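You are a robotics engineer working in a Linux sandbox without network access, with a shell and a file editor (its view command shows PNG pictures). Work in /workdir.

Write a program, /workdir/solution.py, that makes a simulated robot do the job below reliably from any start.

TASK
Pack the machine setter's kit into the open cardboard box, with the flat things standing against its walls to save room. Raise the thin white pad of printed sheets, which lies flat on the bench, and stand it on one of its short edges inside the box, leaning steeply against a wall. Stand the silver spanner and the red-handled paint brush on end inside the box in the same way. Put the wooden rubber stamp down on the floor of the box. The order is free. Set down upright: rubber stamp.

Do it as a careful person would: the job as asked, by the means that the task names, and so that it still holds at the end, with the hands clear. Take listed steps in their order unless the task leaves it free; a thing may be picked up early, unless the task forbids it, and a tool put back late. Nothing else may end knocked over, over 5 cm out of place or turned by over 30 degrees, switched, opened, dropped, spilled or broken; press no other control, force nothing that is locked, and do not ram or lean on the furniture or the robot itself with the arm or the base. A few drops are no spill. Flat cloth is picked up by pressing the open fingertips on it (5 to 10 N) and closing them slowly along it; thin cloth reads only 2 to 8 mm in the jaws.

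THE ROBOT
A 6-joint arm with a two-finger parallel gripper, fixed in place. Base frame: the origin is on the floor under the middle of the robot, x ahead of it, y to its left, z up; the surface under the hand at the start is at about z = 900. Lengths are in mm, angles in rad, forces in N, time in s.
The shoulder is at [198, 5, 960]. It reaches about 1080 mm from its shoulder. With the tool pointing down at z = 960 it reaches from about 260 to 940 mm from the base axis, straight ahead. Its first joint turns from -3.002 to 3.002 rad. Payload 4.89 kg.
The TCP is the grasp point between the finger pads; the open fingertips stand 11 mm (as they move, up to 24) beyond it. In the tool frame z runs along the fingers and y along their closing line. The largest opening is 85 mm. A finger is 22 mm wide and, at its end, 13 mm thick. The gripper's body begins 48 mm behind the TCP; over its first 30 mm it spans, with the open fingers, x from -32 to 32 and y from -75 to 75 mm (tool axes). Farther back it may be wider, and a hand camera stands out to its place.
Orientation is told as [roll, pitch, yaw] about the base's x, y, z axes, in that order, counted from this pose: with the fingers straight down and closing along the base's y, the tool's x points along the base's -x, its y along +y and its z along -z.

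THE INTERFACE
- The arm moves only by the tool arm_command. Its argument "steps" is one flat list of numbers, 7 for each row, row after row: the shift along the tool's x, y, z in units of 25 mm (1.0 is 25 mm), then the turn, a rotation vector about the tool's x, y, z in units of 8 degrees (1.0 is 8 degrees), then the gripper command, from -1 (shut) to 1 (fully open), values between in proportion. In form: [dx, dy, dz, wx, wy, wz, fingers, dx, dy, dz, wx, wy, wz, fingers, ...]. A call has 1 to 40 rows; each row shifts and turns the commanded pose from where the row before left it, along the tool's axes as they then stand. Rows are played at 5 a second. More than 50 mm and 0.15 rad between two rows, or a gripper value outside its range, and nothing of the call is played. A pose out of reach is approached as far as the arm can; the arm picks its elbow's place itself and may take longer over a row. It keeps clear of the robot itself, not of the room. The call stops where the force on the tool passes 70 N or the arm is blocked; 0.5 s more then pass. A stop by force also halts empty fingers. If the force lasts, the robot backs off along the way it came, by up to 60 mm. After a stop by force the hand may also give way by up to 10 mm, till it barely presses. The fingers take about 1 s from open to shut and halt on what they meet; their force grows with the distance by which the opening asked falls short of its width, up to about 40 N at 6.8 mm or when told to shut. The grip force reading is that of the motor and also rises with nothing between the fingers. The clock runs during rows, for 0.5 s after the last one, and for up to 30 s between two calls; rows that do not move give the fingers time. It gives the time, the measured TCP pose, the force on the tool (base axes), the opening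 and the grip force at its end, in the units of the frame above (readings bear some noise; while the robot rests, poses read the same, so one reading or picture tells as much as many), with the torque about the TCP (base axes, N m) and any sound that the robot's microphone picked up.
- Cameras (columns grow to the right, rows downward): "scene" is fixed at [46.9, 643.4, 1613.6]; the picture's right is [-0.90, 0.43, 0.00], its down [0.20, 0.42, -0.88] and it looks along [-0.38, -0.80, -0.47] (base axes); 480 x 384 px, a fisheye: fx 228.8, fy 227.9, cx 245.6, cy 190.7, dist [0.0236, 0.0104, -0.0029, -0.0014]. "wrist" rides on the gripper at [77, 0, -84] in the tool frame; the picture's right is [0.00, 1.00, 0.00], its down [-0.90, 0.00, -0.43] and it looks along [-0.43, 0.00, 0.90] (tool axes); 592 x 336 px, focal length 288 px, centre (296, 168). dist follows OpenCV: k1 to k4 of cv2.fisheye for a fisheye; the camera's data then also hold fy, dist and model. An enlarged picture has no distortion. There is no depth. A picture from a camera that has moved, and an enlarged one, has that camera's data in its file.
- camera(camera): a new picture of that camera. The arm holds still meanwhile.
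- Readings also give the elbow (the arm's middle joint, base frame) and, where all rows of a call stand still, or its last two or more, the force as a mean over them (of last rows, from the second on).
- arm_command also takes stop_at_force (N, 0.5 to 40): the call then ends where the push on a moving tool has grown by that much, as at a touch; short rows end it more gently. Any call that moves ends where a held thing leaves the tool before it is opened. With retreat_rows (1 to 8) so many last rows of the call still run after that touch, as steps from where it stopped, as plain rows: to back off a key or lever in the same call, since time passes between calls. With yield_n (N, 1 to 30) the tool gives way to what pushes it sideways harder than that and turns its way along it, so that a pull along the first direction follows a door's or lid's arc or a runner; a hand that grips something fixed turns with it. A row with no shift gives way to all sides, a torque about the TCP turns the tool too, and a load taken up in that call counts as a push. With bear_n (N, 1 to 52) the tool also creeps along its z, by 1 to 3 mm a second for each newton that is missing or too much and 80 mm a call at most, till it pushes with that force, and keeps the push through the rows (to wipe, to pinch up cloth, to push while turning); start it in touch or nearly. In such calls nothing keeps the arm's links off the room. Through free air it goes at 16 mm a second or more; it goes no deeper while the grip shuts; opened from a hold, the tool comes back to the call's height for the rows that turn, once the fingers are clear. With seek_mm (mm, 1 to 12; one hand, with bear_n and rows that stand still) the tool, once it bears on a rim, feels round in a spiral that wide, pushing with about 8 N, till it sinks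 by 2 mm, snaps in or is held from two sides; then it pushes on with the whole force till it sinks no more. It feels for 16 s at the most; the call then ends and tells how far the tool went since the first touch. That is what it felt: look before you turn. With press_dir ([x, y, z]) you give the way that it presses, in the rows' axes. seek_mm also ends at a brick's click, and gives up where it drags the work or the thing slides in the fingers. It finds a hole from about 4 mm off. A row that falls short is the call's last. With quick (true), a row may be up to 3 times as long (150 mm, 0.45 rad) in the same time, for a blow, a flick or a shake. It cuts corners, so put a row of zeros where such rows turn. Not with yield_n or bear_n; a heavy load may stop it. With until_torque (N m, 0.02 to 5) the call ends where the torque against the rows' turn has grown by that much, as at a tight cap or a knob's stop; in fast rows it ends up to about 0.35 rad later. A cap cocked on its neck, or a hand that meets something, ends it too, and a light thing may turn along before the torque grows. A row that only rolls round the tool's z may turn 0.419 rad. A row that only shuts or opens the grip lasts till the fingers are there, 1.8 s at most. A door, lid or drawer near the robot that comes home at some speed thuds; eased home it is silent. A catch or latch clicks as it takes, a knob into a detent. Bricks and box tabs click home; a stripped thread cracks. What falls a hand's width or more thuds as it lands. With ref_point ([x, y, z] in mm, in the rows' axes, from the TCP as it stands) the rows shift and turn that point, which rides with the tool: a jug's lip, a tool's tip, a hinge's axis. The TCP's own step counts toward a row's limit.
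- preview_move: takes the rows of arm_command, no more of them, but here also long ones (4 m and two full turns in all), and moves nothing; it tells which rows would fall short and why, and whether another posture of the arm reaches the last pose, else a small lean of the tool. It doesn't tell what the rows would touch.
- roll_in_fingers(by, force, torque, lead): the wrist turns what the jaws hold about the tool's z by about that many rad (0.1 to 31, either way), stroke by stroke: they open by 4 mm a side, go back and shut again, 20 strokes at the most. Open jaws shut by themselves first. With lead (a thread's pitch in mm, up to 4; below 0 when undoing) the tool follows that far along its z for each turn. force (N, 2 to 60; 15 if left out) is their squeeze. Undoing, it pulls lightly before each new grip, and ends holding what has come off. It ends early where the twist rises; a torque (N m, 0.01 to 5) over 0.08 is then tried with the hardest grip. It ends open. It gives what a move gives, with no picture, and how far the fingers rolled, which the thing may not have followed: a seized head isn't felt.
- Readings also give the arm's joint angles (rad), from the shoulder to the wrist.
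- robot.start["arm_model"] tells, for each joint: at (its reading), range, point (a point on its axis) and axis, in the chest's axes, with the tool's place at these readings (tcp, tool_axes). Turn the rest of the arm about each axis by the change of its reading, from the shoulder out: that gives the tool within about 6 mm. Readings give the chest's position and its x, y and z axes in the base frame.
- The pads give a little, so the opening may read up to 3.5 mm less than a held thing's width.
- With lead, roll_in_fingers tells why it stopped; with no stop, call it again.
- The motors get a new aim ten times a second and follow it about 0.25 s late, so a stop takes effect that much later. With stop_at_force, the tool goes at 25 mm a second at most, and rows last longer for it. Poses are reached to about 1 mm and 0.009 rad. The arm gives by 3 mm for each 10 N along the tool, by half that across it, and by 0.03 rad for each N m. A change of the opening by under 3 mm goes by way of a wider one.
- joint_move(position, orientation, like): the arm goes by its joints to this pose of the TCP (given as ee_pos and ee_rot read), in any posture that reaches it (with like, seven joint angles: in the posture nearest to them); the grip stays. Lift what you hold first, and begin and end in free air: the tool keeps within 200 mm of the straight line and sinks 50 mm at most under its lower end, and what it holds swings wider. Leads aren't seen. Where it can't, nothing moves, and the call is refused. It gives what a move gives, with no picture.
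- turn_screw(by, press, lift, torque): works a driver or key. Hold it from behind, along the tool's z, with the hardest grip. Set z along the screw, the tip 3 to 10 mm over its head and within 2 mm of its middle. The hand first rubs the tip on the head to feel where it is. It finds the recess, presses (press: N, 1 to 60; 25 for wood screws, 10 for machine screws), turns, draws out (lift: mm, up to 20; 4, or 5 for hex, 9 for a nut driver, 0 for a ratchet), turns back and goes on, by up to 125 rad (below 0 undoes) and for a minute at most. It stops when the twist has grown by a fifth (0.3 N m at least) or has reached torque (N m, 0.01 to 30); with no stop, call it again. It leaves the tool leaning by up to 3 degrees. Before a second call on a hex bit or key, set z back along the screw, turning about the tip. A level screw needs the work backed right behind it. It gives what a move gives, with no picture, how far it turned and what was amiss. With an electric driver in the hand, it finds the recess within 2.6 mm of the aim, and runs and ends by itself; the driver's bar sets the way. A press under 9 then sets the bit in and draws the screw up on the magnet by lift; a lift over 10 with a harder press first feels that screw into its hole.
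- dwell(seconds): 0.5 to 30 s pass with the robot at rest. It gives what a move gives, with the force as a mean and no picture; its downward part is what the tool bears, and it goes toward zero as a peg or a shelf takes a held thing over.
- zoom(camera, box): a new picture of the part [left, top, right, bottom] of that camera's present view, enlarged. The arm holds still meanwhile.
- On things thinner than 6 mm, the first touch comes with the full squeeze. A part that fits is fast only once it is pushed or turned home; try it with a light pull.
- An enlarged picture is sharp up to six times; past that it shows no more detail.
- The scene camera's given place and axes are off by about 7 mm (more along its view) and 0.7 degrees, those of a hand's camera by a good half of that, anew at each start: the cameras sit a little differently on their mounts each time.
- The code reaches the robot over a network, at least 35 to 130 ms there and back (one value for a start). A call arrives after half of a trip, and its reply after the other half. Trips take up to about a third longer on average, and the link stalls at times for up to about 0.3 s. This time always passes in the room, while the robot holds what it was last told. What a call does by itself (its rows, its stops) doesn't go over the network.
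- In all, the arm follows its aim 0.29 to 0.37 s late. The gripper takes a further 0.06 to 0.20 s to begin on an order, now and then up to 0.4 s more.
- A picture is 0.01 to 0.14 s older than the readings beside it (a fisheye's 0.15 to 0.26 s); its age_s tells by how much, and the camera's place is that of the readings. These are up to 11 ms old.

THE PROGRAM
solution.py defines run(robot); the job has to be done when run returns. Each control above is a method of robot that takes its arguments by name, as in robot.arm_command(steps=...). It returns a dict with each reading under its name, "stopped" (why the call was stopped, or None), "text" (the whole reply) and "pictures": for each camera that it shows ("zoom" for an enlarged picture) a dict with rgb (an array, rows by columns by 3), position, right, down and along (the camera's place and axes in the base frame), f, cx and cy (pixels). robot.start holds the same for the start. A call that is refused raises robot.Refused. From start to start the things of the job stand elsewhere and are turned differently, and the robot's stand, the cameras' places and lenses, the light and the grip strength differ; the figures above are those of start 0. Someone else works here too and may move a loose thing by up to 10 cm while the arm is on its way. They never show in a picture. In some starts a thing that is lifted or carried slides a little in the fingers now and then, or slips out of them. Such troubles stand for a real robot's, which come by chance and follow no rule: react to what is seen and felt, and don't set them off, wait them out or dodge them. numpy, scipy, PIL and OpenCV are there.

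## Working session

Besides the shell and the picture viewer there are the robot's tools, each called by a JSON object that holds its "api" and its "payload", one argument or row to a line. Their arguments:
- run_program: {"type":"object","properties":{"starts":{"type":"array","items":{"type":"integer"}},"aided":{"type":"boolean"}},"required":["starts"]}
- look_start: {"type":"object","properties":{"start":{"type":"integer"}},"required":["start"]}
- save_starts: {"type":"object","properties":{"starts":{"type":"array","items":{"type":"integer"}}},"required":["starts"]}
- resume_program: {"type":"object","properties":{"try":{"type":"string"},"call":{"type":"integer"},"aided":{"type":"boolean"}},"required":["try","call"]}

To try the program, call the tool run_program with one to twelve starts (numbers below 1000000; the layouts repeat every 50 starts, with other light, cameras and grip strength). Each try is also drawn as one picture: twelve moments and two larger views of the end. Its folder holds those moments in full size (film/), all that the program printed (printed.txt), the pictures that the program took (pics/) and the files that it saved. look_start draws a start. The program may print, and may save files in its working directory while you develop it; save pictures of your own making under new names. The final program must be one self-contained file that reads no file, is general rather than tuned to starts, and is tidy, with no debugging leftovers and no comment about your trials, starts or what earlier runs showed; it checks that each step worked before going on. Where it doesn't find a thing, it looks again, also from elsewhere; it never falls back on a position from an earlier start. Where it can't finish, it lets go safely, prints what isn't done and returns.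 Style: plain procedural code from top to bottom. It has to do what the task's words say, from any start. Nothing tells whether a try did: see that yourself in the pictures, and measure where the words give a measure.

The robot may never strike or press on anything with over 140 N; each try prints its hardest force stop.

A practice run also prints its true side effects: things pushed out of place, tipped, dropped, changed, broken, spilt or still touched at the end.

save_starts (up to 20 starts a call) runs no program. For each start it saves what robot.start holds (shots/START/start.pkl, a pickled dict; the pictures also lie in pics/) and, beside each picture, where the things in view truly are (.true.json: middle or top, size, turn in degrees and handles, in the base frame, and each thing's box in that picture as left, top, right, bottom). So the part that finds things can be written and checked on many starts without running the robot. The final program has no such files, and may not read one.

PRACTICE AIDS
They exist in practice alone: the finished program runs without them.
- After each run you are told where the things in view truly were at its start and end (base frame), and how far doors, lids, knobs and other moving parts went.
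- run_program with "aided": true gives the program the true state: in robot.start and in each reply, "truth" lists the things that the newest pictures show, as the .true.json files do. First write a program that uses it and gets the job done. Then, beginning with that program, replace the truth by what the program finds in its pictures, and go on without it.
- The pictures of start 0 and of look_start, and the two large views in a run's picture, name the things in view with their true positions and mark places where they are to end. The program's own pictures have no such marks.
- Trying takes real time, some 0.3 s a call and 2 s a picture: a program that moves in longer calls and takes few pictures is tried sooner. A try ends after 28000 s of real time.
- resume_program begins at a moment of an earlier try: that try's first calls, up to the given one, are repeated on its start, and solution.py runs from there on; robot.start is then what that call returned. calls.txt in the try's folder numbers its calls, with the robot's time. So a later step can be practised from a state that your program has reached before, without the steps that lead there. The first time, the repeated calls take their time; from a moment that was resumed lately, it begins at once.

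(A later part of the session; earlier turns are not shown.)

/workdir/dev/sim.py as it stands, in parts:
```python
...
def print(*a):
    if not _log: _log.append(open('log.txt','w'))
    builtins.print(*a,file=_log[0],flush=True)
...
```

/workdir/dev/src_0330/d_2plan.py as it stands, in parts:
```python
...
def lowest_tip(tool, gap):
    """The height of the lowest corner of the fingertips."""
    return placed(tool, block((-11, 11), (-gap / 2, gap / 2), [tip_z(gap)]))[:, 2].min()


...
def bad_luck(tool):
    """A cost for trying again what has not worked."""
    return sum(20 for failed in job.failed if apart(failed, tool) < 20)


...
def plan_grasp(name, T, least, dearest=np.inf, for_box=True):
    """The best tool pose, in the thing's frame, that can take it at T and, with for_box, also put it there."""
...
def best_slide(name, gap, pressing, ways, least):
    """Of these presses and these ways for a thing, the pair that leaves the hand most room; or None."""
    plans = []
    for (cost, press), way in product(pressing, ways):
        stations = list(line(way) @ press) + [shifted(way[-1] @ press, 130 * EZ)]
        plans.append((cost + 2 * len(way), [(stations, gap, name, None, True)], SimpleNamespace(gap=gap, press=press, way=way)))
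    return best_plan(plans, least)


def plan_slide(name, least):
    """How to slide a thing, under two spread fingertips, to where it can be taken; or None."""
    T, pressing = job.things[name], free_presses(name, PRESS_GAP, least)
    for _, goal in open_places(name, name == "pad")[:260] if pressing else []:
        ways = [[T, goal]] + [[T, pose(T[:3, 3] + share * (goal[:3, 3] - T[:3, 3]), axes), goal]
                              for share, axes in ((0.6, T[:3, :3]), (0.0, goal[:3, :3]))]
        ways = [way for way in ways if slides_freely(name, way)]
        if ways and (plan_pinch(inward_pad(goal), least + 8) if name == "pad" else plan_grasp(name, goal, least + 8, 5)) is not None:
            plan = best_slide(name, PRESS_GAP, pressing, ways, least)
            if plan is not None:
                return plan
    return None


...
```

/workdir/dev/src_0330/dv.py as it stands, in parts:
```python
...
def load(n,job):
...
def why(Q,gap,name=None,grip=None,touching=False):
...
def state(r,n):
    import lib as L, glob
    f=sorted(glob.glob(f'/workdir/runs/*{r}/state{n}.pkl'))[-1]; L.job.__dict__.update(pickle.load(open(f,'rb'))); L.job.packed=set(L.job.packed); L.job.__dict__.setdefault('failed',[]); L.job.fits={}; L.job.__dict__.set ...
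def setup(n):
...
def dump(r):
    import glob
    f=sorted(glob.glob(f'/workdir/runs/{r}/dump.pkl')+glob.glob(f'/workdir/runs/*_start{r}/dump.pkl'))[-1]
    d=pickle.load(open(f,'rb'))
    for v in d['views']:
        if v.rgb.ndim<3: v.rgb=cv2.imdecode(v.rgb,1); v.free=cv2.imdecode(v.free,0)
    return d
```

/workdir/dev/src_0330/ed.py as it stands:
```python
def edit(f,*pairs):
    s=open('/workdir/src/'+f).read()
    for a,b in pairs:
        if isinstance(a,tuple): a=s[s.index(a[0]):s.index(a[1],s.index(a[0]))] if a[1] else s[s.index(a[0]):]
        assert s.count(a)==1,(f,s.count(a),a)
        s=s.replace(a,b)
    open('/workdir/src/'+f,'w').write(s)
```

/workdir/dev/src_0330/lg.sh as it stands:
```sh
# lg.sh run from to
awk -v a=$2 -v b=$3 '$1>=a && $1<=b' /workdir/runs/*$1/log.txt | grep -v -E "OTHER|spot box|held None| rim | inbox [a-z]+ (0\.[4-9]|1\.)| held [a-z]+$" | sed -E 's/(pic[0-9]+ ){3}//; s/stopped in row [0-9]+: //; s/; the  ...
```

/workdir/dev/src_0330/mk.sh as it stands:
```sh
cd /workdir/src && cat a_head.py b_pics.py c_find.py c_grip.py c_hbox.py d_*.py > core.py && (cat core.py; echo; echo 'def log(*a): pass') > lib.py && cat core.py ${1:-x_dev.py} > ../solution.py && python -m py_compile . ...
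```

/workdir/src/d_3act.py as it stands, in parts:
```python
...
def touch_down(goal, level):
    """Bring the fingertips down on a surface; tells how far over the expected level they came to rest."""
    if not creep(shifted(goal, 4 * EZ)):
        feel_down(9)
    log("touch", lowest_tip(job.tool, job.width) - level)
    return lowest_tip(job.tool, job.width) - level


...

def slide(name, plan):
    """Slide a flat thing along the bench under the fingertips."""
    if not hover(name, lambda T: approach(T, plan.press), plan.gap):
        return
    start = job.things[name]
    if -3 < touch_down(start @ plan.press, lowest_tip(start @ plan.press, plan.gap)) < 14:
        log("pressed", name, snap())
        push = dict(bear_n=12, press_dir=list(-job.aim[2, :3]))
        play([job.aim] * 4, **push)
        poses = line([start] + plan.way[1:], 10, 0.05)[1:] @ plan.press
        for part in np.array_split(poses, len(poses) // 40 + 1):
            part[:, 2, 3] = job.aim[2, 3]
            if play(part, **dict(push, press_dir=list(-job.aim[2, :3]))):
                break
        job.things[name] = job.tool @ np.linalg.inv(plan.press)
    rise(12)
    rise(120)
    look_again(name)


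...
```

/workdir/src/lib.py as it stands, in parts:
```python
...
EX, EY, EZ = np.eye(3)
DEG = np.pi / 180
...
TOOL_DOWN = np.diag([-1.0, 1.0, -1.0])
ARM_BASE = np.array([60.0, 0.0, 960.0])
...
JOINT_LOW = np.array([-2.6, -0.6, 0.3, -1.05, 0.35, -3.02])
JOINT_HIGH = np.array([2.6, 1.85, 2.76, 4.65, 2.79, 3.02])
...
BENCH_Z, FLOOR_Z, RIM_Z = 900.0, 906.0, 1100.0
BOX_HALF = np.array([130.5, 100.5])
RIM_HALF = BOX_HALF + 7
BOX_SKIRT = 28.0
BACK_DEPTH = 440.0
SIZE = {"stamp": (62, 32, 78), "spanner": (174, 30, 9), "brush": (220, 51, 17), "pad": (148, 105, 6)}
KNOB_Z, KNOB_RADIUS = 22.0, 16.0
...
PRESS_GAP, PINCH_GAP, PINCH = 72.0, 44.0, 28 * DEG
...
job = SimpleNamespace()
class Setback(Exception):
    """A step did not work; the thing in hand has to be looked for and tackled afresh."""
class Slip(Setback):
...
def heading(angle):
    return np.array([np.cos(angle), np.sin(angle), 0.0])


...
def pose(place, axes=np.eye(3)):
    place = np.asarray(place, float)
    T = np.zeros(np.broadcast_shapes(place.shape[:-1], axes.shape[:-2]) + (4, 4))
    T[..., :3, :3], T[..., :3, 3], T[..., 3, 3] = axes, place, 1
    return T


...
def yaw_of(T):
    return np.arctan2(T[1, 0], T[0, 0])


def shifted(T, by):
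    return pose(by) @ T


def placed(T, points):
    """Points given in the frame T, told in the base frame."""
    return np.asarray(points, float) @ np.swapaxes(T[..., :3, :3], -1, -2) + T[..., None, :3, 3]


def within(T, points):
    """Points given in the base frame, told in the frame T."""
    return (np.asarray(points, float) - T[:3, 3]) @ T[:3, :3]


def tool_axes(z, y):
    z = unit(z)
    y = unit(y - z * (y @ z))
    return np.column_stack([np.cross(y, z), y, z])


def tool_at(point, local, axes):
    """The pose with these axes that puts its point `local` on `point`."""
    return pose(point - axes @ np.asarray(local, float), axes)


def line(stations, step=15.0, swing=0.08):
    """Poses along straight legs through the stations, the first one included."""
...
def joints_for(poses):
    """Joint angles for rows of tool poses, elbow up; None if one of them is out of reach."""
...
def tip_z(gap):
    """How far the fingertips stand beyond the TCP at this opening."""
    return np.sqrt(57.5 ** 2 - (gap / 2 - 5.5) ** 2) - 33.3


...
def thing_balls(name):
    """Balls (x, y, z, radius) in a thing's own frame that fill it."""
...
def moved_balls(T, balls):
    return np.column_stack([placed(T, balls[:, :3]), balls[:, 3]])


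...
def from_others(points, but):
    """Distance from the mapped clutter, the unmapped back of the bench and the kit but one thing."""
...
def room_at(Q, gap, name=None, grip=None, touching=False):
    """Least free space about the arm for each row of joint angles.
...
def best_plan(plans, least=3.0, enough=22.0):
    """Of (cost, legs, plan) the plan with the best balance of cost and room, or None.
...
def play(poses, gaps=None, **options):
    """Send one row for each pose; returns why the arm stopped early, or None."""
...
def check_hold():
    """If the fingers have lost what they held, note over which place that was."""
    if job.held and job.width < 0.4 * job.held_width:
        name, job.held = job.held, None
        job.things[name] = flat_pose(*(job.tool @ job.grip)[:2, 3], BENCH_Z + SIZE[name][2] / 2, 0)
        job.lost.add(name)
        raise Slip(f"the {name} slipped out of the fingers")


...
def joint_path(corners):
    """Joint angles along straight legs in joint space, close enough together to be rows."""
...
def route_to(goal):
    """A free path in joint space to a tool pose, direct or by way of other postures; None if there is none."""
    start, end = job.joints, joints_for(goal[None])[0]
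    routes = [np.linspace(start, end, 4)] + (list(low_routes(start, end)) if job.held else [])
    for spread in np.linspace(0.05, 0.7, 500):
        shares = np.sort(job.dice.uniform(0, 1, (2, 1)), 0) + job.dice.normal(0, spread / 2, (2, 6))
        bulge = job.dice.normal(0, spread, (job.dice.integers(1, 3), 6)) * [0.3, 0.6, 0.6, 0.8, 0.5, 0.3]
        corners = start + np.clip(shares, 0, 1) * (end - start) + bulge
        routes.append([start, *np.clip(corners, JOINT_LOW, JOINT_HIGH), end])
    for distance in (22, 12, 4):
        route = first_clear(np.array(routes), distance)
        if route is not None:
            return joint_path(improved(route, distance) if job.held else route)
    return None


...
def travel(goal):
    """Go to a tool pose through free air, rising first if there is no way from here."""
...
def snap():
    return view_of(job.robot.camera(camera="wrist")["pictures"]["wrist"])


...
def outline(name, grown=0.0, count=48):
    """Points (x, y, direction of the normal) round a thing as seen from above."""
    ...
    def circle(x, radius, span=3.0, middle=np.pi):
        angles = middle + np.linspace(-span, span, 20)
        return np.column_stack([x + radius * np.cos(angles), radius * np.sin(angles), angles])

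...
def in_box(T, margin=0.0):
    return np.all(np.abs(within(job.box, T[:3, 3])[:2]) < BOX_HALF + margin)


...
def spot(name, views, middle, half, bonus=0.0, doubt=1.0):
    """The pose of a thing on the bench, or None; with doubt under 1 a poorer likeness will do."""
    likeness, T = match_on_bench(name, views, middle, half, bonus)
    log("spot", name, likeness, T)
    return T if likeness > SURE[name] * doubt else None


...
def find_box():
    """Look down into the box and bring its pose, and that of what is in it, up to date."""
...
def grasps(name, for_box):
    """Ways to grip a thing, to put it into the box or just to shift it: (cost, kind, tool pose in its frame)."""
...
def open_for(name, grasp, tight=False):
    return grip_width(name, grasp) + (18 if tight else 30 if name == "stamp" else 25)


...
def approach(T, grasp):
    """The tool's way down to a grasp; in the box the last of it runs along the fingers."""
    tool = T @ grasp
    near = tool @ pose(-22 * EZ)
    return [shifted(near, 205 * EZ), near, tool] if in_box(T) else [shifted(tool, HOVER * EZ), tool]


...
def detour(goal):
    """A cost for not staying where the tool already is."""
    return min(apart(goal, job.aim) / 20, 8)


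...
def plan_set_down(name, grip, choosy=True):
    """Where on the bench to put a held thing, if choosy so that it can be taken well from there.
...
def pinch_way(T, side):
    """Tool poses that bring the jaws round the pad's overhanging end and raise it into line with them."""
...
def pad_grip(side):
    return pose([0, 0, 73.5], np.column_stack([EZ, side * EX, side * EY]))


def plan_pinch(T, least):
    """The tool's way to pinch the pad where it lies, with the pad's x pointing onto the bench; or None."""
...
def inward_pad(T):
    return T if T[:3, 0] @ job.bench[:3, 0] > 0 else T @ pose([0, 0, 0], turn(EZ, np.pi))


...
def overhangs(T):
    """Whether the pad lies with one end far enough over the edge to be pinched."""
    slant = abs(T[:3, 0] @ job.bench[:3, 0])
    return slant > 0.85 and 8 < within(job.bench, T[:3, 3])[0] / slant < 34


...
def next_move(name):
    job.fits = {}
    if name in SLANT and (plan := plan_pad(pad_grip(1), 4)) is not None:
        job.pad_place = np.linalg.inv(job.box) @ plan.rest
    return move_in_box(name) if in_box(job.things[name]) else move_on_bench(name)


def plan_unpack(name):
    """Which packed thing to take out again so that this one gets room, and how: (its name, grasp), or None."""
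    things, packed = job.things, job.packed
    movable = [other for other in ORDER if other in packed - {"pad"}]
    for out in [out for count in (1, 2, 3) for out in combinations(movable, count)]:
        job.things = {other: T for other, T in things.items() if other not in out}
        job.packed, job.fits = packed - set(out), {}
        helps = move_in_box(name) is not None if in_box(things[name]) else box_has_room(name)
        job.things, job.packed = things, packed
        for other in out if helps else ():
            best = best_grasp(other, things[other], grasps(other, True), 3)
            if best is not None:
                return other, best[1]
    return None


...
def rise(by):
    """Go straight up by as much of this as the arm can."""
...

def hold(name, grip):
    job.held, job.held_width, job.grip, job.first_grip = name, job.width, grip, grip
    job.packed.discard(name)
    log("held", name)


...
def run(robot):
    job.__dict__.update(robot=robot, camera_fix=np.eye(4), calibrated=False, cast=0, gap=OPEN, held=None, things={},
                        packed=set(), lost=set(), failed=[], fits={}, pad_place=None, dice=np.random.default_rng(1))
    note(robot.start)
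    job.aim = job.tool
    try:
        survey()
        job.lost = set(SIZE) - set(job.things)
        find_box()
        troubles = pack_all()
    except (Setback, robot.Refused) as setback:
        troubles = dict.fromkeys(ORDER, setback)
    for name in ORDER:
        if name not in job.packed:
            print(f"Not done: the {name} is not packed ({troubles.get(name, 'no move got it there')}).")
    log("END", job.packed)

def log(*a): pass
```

```bash
cd /workdir/src; cat > q.py <<'EOF'
from dv import *
from lib import *
for r,n in (('035_start161',83),('035_start161',95),('035_start161',107),('035_start162',97),('035_start162',109),('035_start162',121)):
    state(r,n); T=job.things['pad']; slant=abs(T[:3,0]@job.bench[:3,0])
    print(r,n,overhangs(T),round(slant,2),within(job.bench,T[:3,3]).round(1),plan_pinch(inward_pad(T),10) is not None)
    for side in (1,-1):
        way=pinch_way(inward_pad(T),side); print('   ',side,why(joints_for(line(way)),PINCH_GAP,'pad',None,True))
        lift=[way[-1], shifted(way[-1], 25 * EZ + 15 * inward_pad(T)[:3, 0]), shifted(way[-1], 45 * EZ + 40 * inward_pad(T)[:3, 0])]
        print('      ',why(joints_for(line(lift)),6,'pad',pad_grip(side),True))
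EOF
python q.py
```

```text
035_start161 83 True 1.0 [ 27.7 271.9   3. ] False
    1 unreachable
       bench 72 row 0/6 [  0. -23. -26.  12.] at [-53. 272.  65.] total 69
    -1 unreachable
       bench 72 row 0/6 [  0.  23. -26.  12.] at [-53. 272.  65.] total 53
035_start161 95 True 1.0 [ 26.9 272.5   3. ] False
    1 unreachable
       bench 72 row 0/6 [  0. -23. -26.  12.] at [-54. 272.  65.] total 69
    -1 unreachable
       bench 72 row 0/6 [  0.  23. -26.  12.] at [-54. 272.  65.] total 54
035_start161 107 True 1.0 [ 26.3 274.2   3. ] True
    1 bench 47 row 11/17 [  0. -42. -28.  12.] at [-79. 275. -12.] total 47
       bench 73 row 0/6 [  0. -23. -26.  12.] at [-54. 274.  65.] total 67
    -1 bench 47 row 11/17 [  0.  42. -28.  12.] at [-79. 275. -12.] total 36
       bench 73 row 0/6 [  0.  23. -26.  12.] at [-54. 274.  65.] total 50
035_start162 97 True 1.0 [ 23.8 267.8   3. ] False
    1 unreachable
       bench 74 row 0/6 [  0. -23. -26.  12.] at [-57. 267.  65.] total 41
    -1 unreachable
       bench 74 row 0/6 [  0.  23. -26.  12.] at [-57. 267.  65.] total 3
035_start162 109 True 1.0 [ 24.7 270.9   3. ] False
    1 unreachable
       bench 74 row 0/6 [  0. -23. -26.  12.] at [-56. 270.  65.] total 42
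    -1 unreachable
       bench 74 row 0/6 [  0.  23. -26.  12.] at [-56. 270.  65.] total 4
035_start162 121 True 1.0 [ 25.8 271.1   3. ] True
    1 mast 31 row 0/17 link12 at [-350.  -64.  475.] total 31
       bench 73 row 0/6 [  0. -23. -26.  12.] at [-55. 271.  65.] total 41
    -1 mast 31 row 0/17 link12 at [-350.  -64.  475.] total -15
       bench 73 row 0/6 [  0.  23. -26.  12.] at [-55. 271.  65.] total 3
```

```bash
cd /workdir/src; cat > /tmp/e1.py <<'EOF'
import sys; sys.path.insert(0,'/workdir/src')
from ed import edit
edit('d_2plan.py',
('''    """Of these presses and these ways for a thing, the pair that leaves the hand most room; or None."""
    plans = []
    for (cost, press), way in product(pressing, ways):
''','''    """Of these presses and these ways for a thing, the pair that leaves the hand most room; or None.

    The fingertips press a little behind the thing's middle line, so that they don't slip off it.
    """
    plans = []
    for (cost, press), way in product(pressing, ways):
        press = shifted(press, np.clip(-within(way[0], way[-1][:3, 3])[1] / 8, -3.5, 3.5) * EY)
'''),
('''        if ways and (plan_pinch(inward_pad(goal), least + 8) if name == "pad" else plan_grasp(name, goal, least + 8, 5)) is not None:
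''','''        if ways and handy(name, goal, least):
'''),
('''def plan_slide(name, least):''','''def handy(name, T, least):
    """Whether a flat thing could be taken at T, even if it gets there a little off."""
    if name != "pad":
        return plan_grasp(name, T, least + 8, 5) is not None
    return all(plan_pinch(inward_pad(shifted(T, aside * least * job.bench[:3, 1])), least + 8) for aside in (0, 1.5, -1.5))


def plan_slide(name, least):'''))
edit('d_3act.py',
('''    if -3 < touch_down(start @ plan.press, lowest_tip(start @ plan.press, plan.gap)) < 14:
        log("pressed", name, snap())
''','''    high = touch_down(start @ plan.press, lowest_tip(start @ plan.press, plan.gap))
    if (-7 if name == "spanner" else -3) < high < 14 and under_fingers(name):
'''),
('''def slide(name, plan):''','''def under_fingers(name):
    """Whether a thing lies where the fingertips expect it; a place that was in doubt before has been seen to."""
    last = job.things[name]
    T = spot(name, [snap()], last, (60, 60), 0.08, 0.7)
    if bad_luck(job.tool) or T is not None and np.linalg.norm(T[:3, 3] - last[:3, 3]) < 16 and abs(T[:3, 0] @ last[:3, 0]) > 0.98:
        return True
    job.failed.append(job.tool)
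    return False


def slide(name, plan):'''))
EOF
python /tmp/e1.py; sh mk.sh; ls /workdir/runs | grep -E "start(17|117|148|48)$"; python t7.py 17; sh lg.sh 034_start148 60 300 150
```

```text
008_start17
013_start17
022_start117
034_start148
17 stamp (434.0, -591.0, -173) NONE 2.8
17 brush (291.0, 473.0, 18) take (-77, 42, 'up') place [ -0. -70.] 1.0
17 pad (59.0, 349.0, 178) slide 72.0 (0, 0, 'up') 2 (26.0, 347.0, -180) pinch  place [106.  -0.] 2.0
17 spanner (129.0, 785.0, 122) take (-57, 47, 'up') place [-101.   12.] 1.5
 70 move spanner slide call30
 83 spot spanner 0.97 [994.0 260.2 904.5 y137.2] err [-1.3 -3. ] 1.2 tilt 1 pic15
 91 touch 0.50
 101 MOVED spanner [991. 259. 904.] 136.00 -> [984. 201. 904.] 103.00 tilt 1 pic16
 101 spot spanner 0.46 [985.3 201.0 904.5 y103.9] err [-0.3 -1.3] 0.9 tilt 1 pic16
 107 spot spanner 0.73 [985.8 201.3 904.5 y103.0] err [-0.1 -1.8] 0.0 tilt 1 pic17
 107 move spanner slide call42
 117 spot spanner 0.95 [986.8 201.6 904.5 y104.3] err [-0.1 -2.9] 1.3 tilt 1 pic18
 123 touch 0.11
 132 spot spanner 0.42 [971.0 194.4 904.5 y114.0] err [-5. 14.2] 13.0 tilt 1 pic19
 138 spot spanner 0.69 [985.3 201.9 904.5 y101.0] err [-0.3 -1.3] 0.0 tilt 1 pic20
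 138 move spanner slide call53
 148 spot spanner 0.96 [986.4 201.4 904.5 y101.7] err [-1. -2.2] 0.7 tilt 1 pic21
 154 touch 0.84
 163 spot spanner 0.46 [1002.7 201.2 904.5 y89.4] err [ -4.7 -20.1] -11.6 tilt 1 pic22
 169 spot spanner 0.71 [983.8 202.1 904.5 y100.9] err [-0.2 -1.8] -0.1 tilt 1 pic23
 169 move spanner slide call64
 179 spot spanner 0.96 [985.0 201.7 904.5 y101.5] err [-0.9 -2.9] 0.5 tilt 1 pic24
 185 touch 0.93
 194 spot spanner 0.43 [985.6 202.5 904.5 y101.4] err [-0.8 -1.4] 1.4 tilt 1 pic25
 200 spot spanner 0.67 [985.4 203.3 904.5 y100.3] err [ 0.1 -1.4] 0.3 tilt 1 pic26
 200 move spanner slide call75
 210 spot spanner 0.94 [986.6 203.0 904.5 y101.1] err [-0.4 -2.6] 1.1 tilt 1 pic27
 216 touch 0.87
 226 spot spanner 0.43 [985.4 202.0 904.5 y102.1] err [-1.3 -1.1] 2.1 tilt 1 pic28
 232 spot spanner 0.70 [985.7 203.6 904.5 y99.6] err [ 0.3 -1.8] -0.4 tilt 1 pic29
 232 move stamp shift call86
 232 setback stamp there is no free way for the arm call86
 263 move pad slide call87
 272 spot pad 0.90 [595.4 -125.1 903.0 y-110.8] err [-1.9 -0.4] 0.2 tilt 0 pic30
 278 touch -0.03
 290 MOVED pad [ 595. -127. 903.] -111.00 -> [553. -97. 903.] -47.00 tilt 0 pic31
 290 spot pad 0.90 [553.4 -96.0 903.0 y-47.6] err [-0.4 1. ] -0.6 tilt 0 pic31
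 290 move pad pinch call97
```

{"api": "look_start", "payload": {
  "start": 17
}}

```text
t: 0.0
ee_pos: [425.6, -163.7, 1290.8]
ee_rot: [0.0, 0.0, 0.0]
ft_force: [0.1, 0.2, 0.2]
moment: [0.01, -0.02, 0.01]
grip_width: 85.1
gripper_force: 0.1
joint angles: [-0.763, -0.194, 0.0, 1.356, 1.162, 1.571, -0.763]
elbow: [3.3, 62.0, 1377.8]
chest position: [0.1, 0.1, 960.0]
chest axes: [[1.0, 0.0002, 0.0], [-0.0002, 1.0, 0.0], [0.0, 0.0, 1.0]]
pictures: runs/036_start17/pics/000_scene.png, runs/036_start17/pics/000_wrist.png
```

```bash
cd /workdir/src; cat > v15.py <<'EOF'
# top view plan of a state: clutter, box, things
from dv import *
from lib import *
def plan_pic(sc=0.55):
    im=np.full((int(620*sc),int(1900*sc),3),255,np.uint8)
    def P(p):
        q=within(job.bench,p); return np.int32(np.stack([(950-q[...,1])*sc,(520-q[...,0])*sc],-1))
    pts=job.points[np.argsort(job.points[:,2])]
    for p,z in zip(P(pts),pts[:,2]): cv2.circle(im,tuple(map(int,p)),1,(int(min(255,(z-900)*1.5)),100,255-int(min(255,(z-900)*1.5))),-1)
    cv2.polylines(im,[P(placed(job.box,np.array([(-1,-1,0),(1,-1,0),(1,1,0),(-1,1,0)])*[*BOX_HALF,0]))],True,(120,80,0),2)
    for n,T in job.things.items():
        for b in moved_balls(T,thing_balls(n)): cv2.circle(im,tuple(map(int,P(b[:3]))),int(b[3]*sc),(0,150,0),1)
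    cv2.line(im,(0,int(520*sc)),(2000,int(520*sc)),(0,0,0),1); cv2.circle(im,tuple(map(int,P(ARM_BASE))),5,(0,0,0),-1)
    return im
if __name__=='__main__':
    ims=[]
    for a in sys.argv[1:]:
        state(*a.split(':')) if ':' in a else setup(a); ims.append(plan_pic()); print(a,'base',within(job.bench,ARM_BASE).round(),{n:(within(job.bench,T[:3,3]).round()[:2],round(np.linalg.norm(T[:2,3]-ARM_BASE[:2]))) for n,T in job.things.items()})
    cv2.imwrite('/workdir/tmp.png',np.vstack(ims)[...,::-1])
EOF
python v15.py 17 034_start148:86; grep -E "move|setback" /workdir/runs/022_start117/log.txt | head; grep -E "move|setback" /workdir/runs/034_start148/log.txt | tail -12; python - <<'EOF'
import cv2,numpy as np
a=cv2.imread('/workdir/tmp.png'); b=cv2.imread('/workdir/runs/036_start17/pics/000_scene.png')
b=cv2.resize(b,None,fx=a.shape[0]/b.shape[0]*0.8,fy=a.shape[0]/b.shape[0]*0.8); b=np.pad(b,((0,a.shape[0]-b.shape[0]),(0,0),(0,0)))
cv2.imwrite('/workdir/tmp.png',np.hstack([a,b]))
EOF
```

```text
17 base [-286.   42.   60.] {'stamp': (array([ 434., -591.]), 959), 'spanner': (array([129., 785.]), 851), 'brush': (array([291., 473.]), 721), 'pad': (array([ 59., 349.]), 462)}
034_start148:86 base [-387.   42.   60.] {'stamp': (array([ 486., -515.]), 1036), 'spanner': (array([123., 841.]), 948), 'brush': (array([266., 367.]), 729), 'pad': (array([ 82., 333.]), 552)}
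  58.5 move stamp take call27
  70.6 setback stamp the arm was stopped: stopped in row 6: the arm was blocked (upper arm on something outside); the commanded pose is now the measured one call29
  72.9 move stamp take call31
  75.8 setback stamp the arm was stopped: stopped in row 2: the arm was blocked; the commanded pose is now the measured one call34
  78.1 move stamp take call36
  88.2 move stamp take call43
  98.7 move stamp take call50
 109.3 move stamp take call57
 121.8 move stamp take call65
 133.6 move stamp take call72
 107.7 move spanner slide call42
 138.8 move spanner slide call53
 169.5 move spanner slide call64
 200.6 move spanner slide call75
 232.2 move stamp shift call86
 232.2 setback stamp there is no free way for the arm call86
 263.4 move pad slide call87
 290.6 move pad pinch call97
 333.3 move pad slide call107
 363.8 move pad pinch call119
 447.6 move brush shift call144
 491.9 move brush take call161
```

View /workdir/tmp.png

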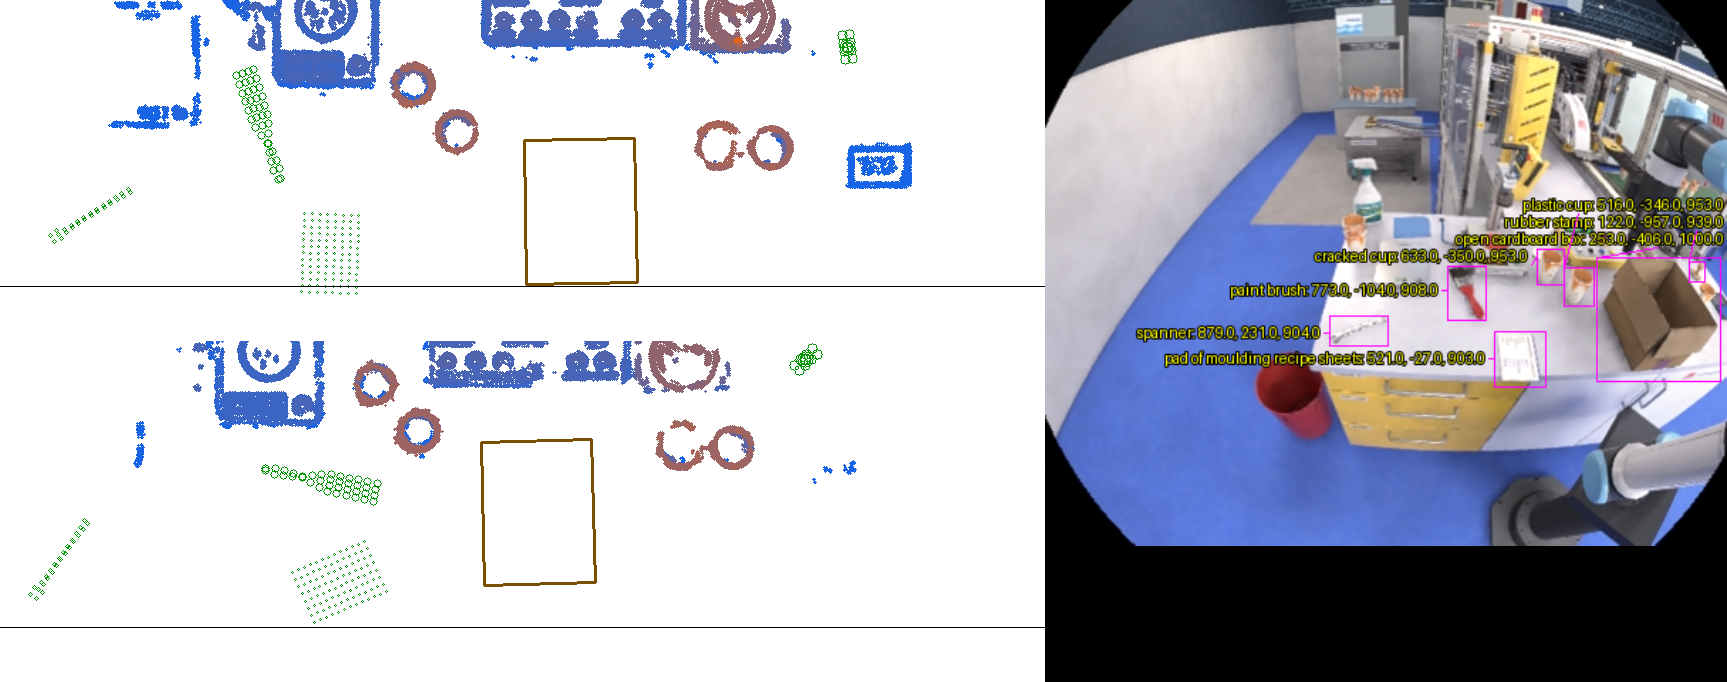

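```bash
cd /workdir/src; cat > q.py <<'EOF'
from dv import *
from lib import *
import pickle
for a in ('17','034_start148:86'):
    state(*a.split(':')) if ':' in a else setup(a)
    T=job.things['stamp']; res=[]
    for cost,kind,g in grasps('stamp',False):
        gap=open_for('stamp',g)
        if lowest_tip(T@g,gap)<901: continue
        Q=joints_for(line(approach(T,g)))
        if Q is None: continue
        res.append((room_at(Q,gap,'stamp',None,True).min(),kind,round(np.degrees(np.arctan2(*(job.bench[:3,:3].T@(T@g)[:3,2])[1::-1]))),Q[-1].round(2),why(Q,gap,'stamp',None,True)))
    res.sort(key=lambda r:-r[0]); print(a,len(res))
    for r in res[:7]: print('  ',*r[1:])
s=pickle.load(open('/workdir/shots/0/start.pkl','rb')) if __import__('os').path.exists('/workdir/shots/0/start.pkl') else None
print([ (j['range'],j['axis'],j['point']) for j in s['arm_model']['joints']] if s and 'joints' in s['arm_model'] else s and s['arm_model'])
EOF
python q.py
```

```text
17 67
   (42, 0) -23 [-1.74  0.92  0.99  2.56  1.21  2.71] box -19 row 5/6 link40 at [-17. -46. 193.] total -19
   (42, 1) -38 [-1.69  0.9   1.02  2.65  1.41  2.96] box -22 row 5/6 link40 at [-14. -31. 196.] total -22
   (52, 0) -23 [-1.76  0.92  1.11  2.85  1.13  2.76] other -24 row 5/6 link28 at [ 201. -442.  128.] total -24
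   (52, 0) -8 [-1.81  0.95  1.01  2.64  0.91  2.49] box -25 row 5/6 link41 at [ -8. -92. 203.] total -25
   (42, 0) -23 [-1.74  0.95  0.95  2.56  1.21  2.72] box -26 row 5/6 link41 at [  2. -70. 204.] total -26
   (42, 0) -8 [-1.78  0.95  0.89  2.37  1.04  2.43] box -26 row 5/6 link41 at [ -4. -84. 203.] total -26
   (42, 1) -38 [-1.69  0.94  0.98  2.64  1.41  2.96] box -27 row 5/6 link40 at [-11. -34. 187.] total -27
034_start148:86 17
   (62, 1) -2 [-1.65  1.22  0.62  2.75  0.87  2.67] box 32 row 5/6 link45 at [   8. -159.  176.] total 32
   (52, 1) -2 [-1.63  1.2   0.53  2.46  0.97  2.58] box 29 row 5/6 link45 at [  11. -149.  184.] total 29
   (62, 1) -2 [-1.64  1.27  0.53  2.72  0.88  2.68] box 20 row 5/6 link45 at [  14. -159.  154.] total 20
   (52, 1) -2 [-1.62  1.25  0.44  2.43  0.98  2.58] box 18 row 5/6 link45 at [  17. -150.  161.] total 18
   (52, 0) -17 [-1.58  1.14  0.68  2.66  1.19  2.82] other 8 row 5/6 link28 at [ 235. -397.  126.] total 8
   (62, 0) -17 [-1.59  1.16  0.76  2.95  1.13  2.89] other 7 row 5/6 link29 at [ 240. -417.  111.] total 7
   (62, 0) -17 [-1.58  1.21  0.68  2.91  1.14  2.89] other -3 row 5/6 link29 at [ 253. -422.  103.] total -3
{'at': [-1.53606, 0.18134, 0.0, 0.90583, 1.08734, 1.5708, -1.53624], 'range': [[-2.96706, 2.96706], [-1.65806, 1.95477], [0.0, 0.0], [0.03491, 2.86234], [-1.15192, 4.76475], [-2.96706, 2.96706], [-3.05433, 3.05433]], 'point': [[60.0, 0.0, 0.0], [197.9, 4.8, 0.0], [197.9, 4.8, 0.0], [69.7, -76.4, 418.0], [81.7, -423.2, 600.3], [208.7, -418.8, 600.3], [212.1, -518.7, 500.3]], 'axis': [[0.0, 0.0, 1.0], [0.9994, 0.0348, 0.0], [0.0, 0.0, 0.0], [0.9994, 0.0348, 0.0], [-0.9994, -0.0348, 0.0], [-0.0348, 0.9994, -0.0001], [0.0, -0.0001, -1.0]], 'slides': [False, False, False, False, False, False, False], 'tcp': [212.1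, -518.7, 358.3], 'tool_axes': [[-1.0, -0.0002, 0.0], [-0.0002, 1.0, -0.0001], [0.0, -0.0001, -1.0]]}
```

```bash
cd /workdir/src; cat > q.py <<'EOF'
from dv import *
from lib import *
setup(17); box=job.box; T=job.things['stamp']
for a in range(0,360,45):
    job.box=shifted(box,40*heading(yaw_of(job.bench)+a*DEG)); res=[]
    for cost,kind,g in grasps('stamp',False):
        gap=open_for('stamp',g)
        if lowest_tip(T@g,gap)<901: continue
        Q=joints_for(line(approach(T,g)))
        if Q is None: continue
        res.append((room_at(Q,gap,'stamp',None,True).min(),kind,why(Q,gap,'stamp',None,True)))
    print(a,*max(res,key=lambda r:r[0])[1:])
state('034_start148',86); t0=time.time(); m=next_move('stamp'); print(m[0],time.time()-t0)
goal=approach(job.things['stamp'],m[1])[0]; Qe=joints_for(goal[None]); print(job.joints.round(2),Qe.round(2),job.width); print(why(Qe,job.width)); print(why(job.joints[None],job.width))
print(why(joint_path([job.joints,Qe[0]]),job.width)); print(room_at(joint_path([job.joints,Qe[0]]),job.width).round())
EOF
python q.py
```

```text
0 (42, 0) box 10 row 5/6 link41 at [ -2. -67. 213.] total 10
45 (42, 0) box -0 row 5/6 link41 at [ -2. -67. 213.] total -0
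90 (42, 0) box -18 row 5/6 link40 at [-17. -46. 193.] total -18
135 (32, 1) box -34 row 0/6 link39 at [-29.  -8. 174.] total -34
180 (52, 1) box -32 row 5/6 link38 at [-46.   7. 155.] total -32
225 (42, 1) box -31 row 5/6 link6 at [-28. -28. 223.] total -31
270 (42, 1) box -19 row 5/6 link40 at [-14. -31. 196.] total -19
315 (42, 0) box -1 row 5/6 link41 at [ -2. -67. 213.] total -1
shift 0.6069564819335938
[-0.1   0.73  0.56  1.63  1.23  2.01] [[-1.63  1.17  0.42  2.31  0.97  2.58]] 72.2
box 34 row 0/1 link45 at [   8. -146.  196.] total 34
other 245 row 0/1 [  0.  63. -44.  13.] at [182. 728. 355.] total 121
other -194 row 32/50 [ 4. 43.  8.  7.] at [627. -42. 202.] total -194
[ 121.  121.  122.  122.  122.  122.  108.   87.   66.   47.   28.    9.
   -8.  -25.  -41.  -56.  -71.  -84.  -97. -109. -120. -131. -142. -151.
 -160. -168. -175. -181. -185. -189. -192. -194. -194. -194. -193. -166.
 -161. -157. -148. -121. -101.  -78.  -50.  -22.    6.   18.   21.   25.
   30.   34.]
```

```bash
cd /workdir/src; cat > /tmp/e1.py <<'EOF'
import sys; sys.path.insert(0,'/workdir/src')
from ed import edit
edit('a_head.py',
('''    for spread in np.linspace(0.05, 0.7, 500):
''','''    for tuck, rise_by, first, last in product((0.4, 0.8, 1.1), (0, 0.3), (0, 0.15), (0.85, 1)):
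        corners = start + np.outer((first, last), end - start) + [0, -tuck, tuck - rise_by, -rise_by, 0, 0]
        routes.append([start, *np.clip(corners, JOINT_LOW, JOINT_HIGH), end])
    for spread in np.linspace(0.05, 0.7, 500):
'''),
('''BOX_SKIRT = 28.0
''','''BOX_SKIRT = 28.0
BOX_SHIFT = 38.0
'''))
edit('d_2plan.py',
('''def plan_unpack(name):''','''def plan_box_shift(name):
    """How to slide the box a little out of the arm's way to a thing: tool poses on its floor, or None."""
    box, things, plans = job.box, job.things, []
    walls = placed(box, outline("box", 3)[None, :, :] * [1, 1, 0] + np.reshape((10, 50, 100), (3, 1, 1)) * EZ).reshape(-1, 3)
    for by in [BOX_SHIFT * heading(yaw_of(job.bench) + angle) for angle in np.array([0, 45, -45, 90, -90]) * DEG]:
        job.things = {other: T for other, T in things.items() if not in_box(T)}
        if from_others(walls + by, None).min() > 8:
            job.box = shifted(box, by)
            grasp = plan_grasp(name, things[name], 3, for_box=False)
            job.box, job.things = box, things
            for spin in np.arange(4) * np.pi / 2 if grasp is not None else ():
                press = tool_at(box[:3, 3] + (FLOOR_Z - BENCH_Z) * EZ, tip_z(40) * EZ, tool_axes(-EZ, heading(yaw_of(box) + spin)))
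                way = [shifted(press, 225 * EZ), press, shifted(press, by), shifted(press, by + 225 * EZ)]
                plans.append((detour(way[0]), [(way[:2], 40, None, None, True), (way[2:], 40, None, None, True)], way))
    job.things = things
    return best_plan(plans)


def plan_unpack(name):'''))
edit('d_3act.py',
('''def hold(name, grip):''','''def shift_box(way):
    """Slide the box under the fingertips, which press on its floor."""
    job.gap, job.box_shifted = 40, True
    travel(way[0])
    if abs(touch_down(way[1], FLOOR_Z)) < 5:
        play([job.aim] * 4, bear_n=12)
        play(line([job.aim, shifted(job.aim, way[2][:3, 3] - way[1][:3, 3])], 4)[1:], bear_n=12)
    rise(225)
    find_box()


def hold(name, grip):'''),
('''    else:
        job.lost.add(name)
        raise Setback(f"the hand has no room''','''    elif name != "pad" and not in_box(job.things[name]) and not job.box_shifted and (way := plan_box_shift(name)) is not None:
        log("move", "box", "shift")
        shift_box(way)
    else:
        job.lost.add(name)
        raise Setback(f"the hand has no room'''),
('pad_place=None, dice','pad_place=None, box_shifted=False, dice'))
EOF
python /tmp/e1.py; sh mk.sh; cat > q.py <<'EOF'
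from dv import *
from lib import *
setup(17); job.aim=pose([200,-500,1300],TOOL_DOWN); job.dice=np.random.default_rng(1); t0=time.time(); w=plan_box_shift('stamp'); print(w and within(job.bench,w[2][:3,3])-within(job.bench,w[1][:3,3]),time.time()-t0)
job.box=shifted(job.box,w[2][:3,3]-w[1][:3,3]); print(next_move('stamp'))
state('034_start148',86); m=next_move('stamp')
goal=approach(job.things['stamp'],m[1])[0]; t0=time.time(); p=route_to(goal); print(p is not None and room_at(p,job.width).min(),time.time()-t0)
job.joints=p[-1]; job.held='stamp'; job.grip=np.linalg.inv(m[1]); job.width=31; job.aim=goal
pl=plan_set_down('stamp',job.grip); print(within(job.bench,pl.rest[:3,3])); p=route_to(pl.way[0]); print(p is not None and room_at(p,job.width,'stamp',job.grip).min())
EOF
python q.py
```

```text
[ 3.80000000e+01 -1.42108547e-14  0.00000000e+00] 3.7690589427948
('shift', array([[-6.43582298e-01,  5.00000000e-01, -5.79484104e-01,
         8.11277745e+00],
       [ 3.71572413e-01,  8.66025404e-01,  3.34565303e-01,
        -4.68391424e+00],
       [ 6.69130606e-01,  3.94426330e-18, -7.43144825e-01,
         3.24040276e+01],
       [ 0.00000000e+00,  0.00000000e+00,  0.00000000e+00,
         1.00000000e+00]]))
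False 20.41334867477417Traceback (most recent call last):
  File "/workdir/src/q.py", line 7, in <module>
    job.joints=p[-1]; job.held='stamp'; job.grip=np.linalg.inv(m[1]); job.width=31; job.aim=goal
               ~^^^^
TypeError: 'NoneType' object is not subscriptable
```

```bash
cd /workdir/src; cat > q.py <<'EOF'
from dv import *
from lib import *
state('034_start148',86); m=next_move('stamp')
goal=approach(job.things['stamp'],m[1])[0]; start,end=job.joints,joints_for(goal[None])[0]
for tuck, rise_by, first, last in product((0.4, 0.8, 1.1), (0, 0.3), (0,), (0.85, 1)):
    corners = start + np.outer((first, last), end - start) + [0, -tuck, tuck - rise_by, -rise_by, 0, 0]
    p=joint_path([start, *np.clip(corners, JOINT_LOW, JOINT_HIGH), end]); print(tuck,rise_by,last,why(p,job.width))
EOF
python q.py
```

```text
0.4 0 0.85 other -87 row 37/54 [ 4. 43.  8.  7.] at [520. -89. 317.] total -87
0.4 0 1 other -87 row 38/58 [ 4. 43.  8.  7.] at [520. -88. 317.] total -87
0.4 0.3 0.85 other -63 row 41/60 [ 4. 43.  8.  7.] at [ 496. -111.  429.] total -63
0.4 0.3 1 other -63 row 41/63 [ 4. 43.  8.  7.] at [ 496. -100.  429.] total -63
0.8 0 0.85 other -25 row 53/59 [ 82.   0. -97.  22.] at [ 443. -405.  369.] total -25
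0.8 0 1 other -1 row 58/62 [ 82.   0. -97.  22.] at [ 419. -480.  345.] total -1
0.8 0.3 0.85 other -30 row 60/65 [ 82.   0. -97.  22.] at [ 448. -442.  362.] total -30
0.8 0.3 1 other -10 row 65/69 [ 82.   0. -97.  22.] at [ 428. -490.  348.] total -10
1.1 0 0.85 other -20 row 58/63 [ 82.   0. -97.  22.] at [ 438. -436.  355.] total -20
1.1 0 1 other -0 row 61/65 [ 82.   0. -97.  22.] at [ 418. -480.  345.] total -0
1.1 0.3 0.85 other -22 row 63/68 [ 82.   0. -97.  22.] at [ 440. -443.  369.] total -22
1.1 0.3 1 mast -27 row 52/71 link19 at [-229. -135.  546.] total -27
```

```bash
cd /workdir/src; sed -i 's/product((0.4, 0.8, 1.1), (0, 0.3), (0, 0.15), (0.85, 1))/product((0.4, 0.7, 1.0), (-0.5, -0.25, 0, 0.25), (0, 0.15), (0.85, 1))/' a_head.py; sh mk.sh; cat > q.py <<'EOF'
from dv import *
from lib import *
state('034_start148',86); m=next_move('stamp')
goal=approach(job.things['stamp'],m[1])[0]; t0=time.time(); p=route_to(goal); print(p is not None and room_at(p,job.width).min(),time.time()-t0)
job.joints=p[-1]; job.held='stamp'; job.grip=np.linalg.inv(m[1]); job.width=31; job.aim=goal
pl=plan_set_down('stamp',job.grip); print(within(job.bench,pl.rest[:3,3])); t0=time.time(); p=route_to(pl.way[0]); print(p is not None and room_at(p,job.width,'stamp',job.grip).min(),time.time()-t0)
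EOF
python q.py; python - <<'EOF'
import sys; sys.path.insert(0,'/workdir/src')
from dv import *
d=dump('034_start148')
ims=[d['views'][n].rgb for n in (12,13)]
cv2.imwrite('/workdir/tmp.png',np.hstack(ims)[...,::-1])
EOF
```

```text
10.791217517621362 23.047912120819092
[ 200.         -344.82243398   39.        ]
10.42116893122067 15.367773294448853
```

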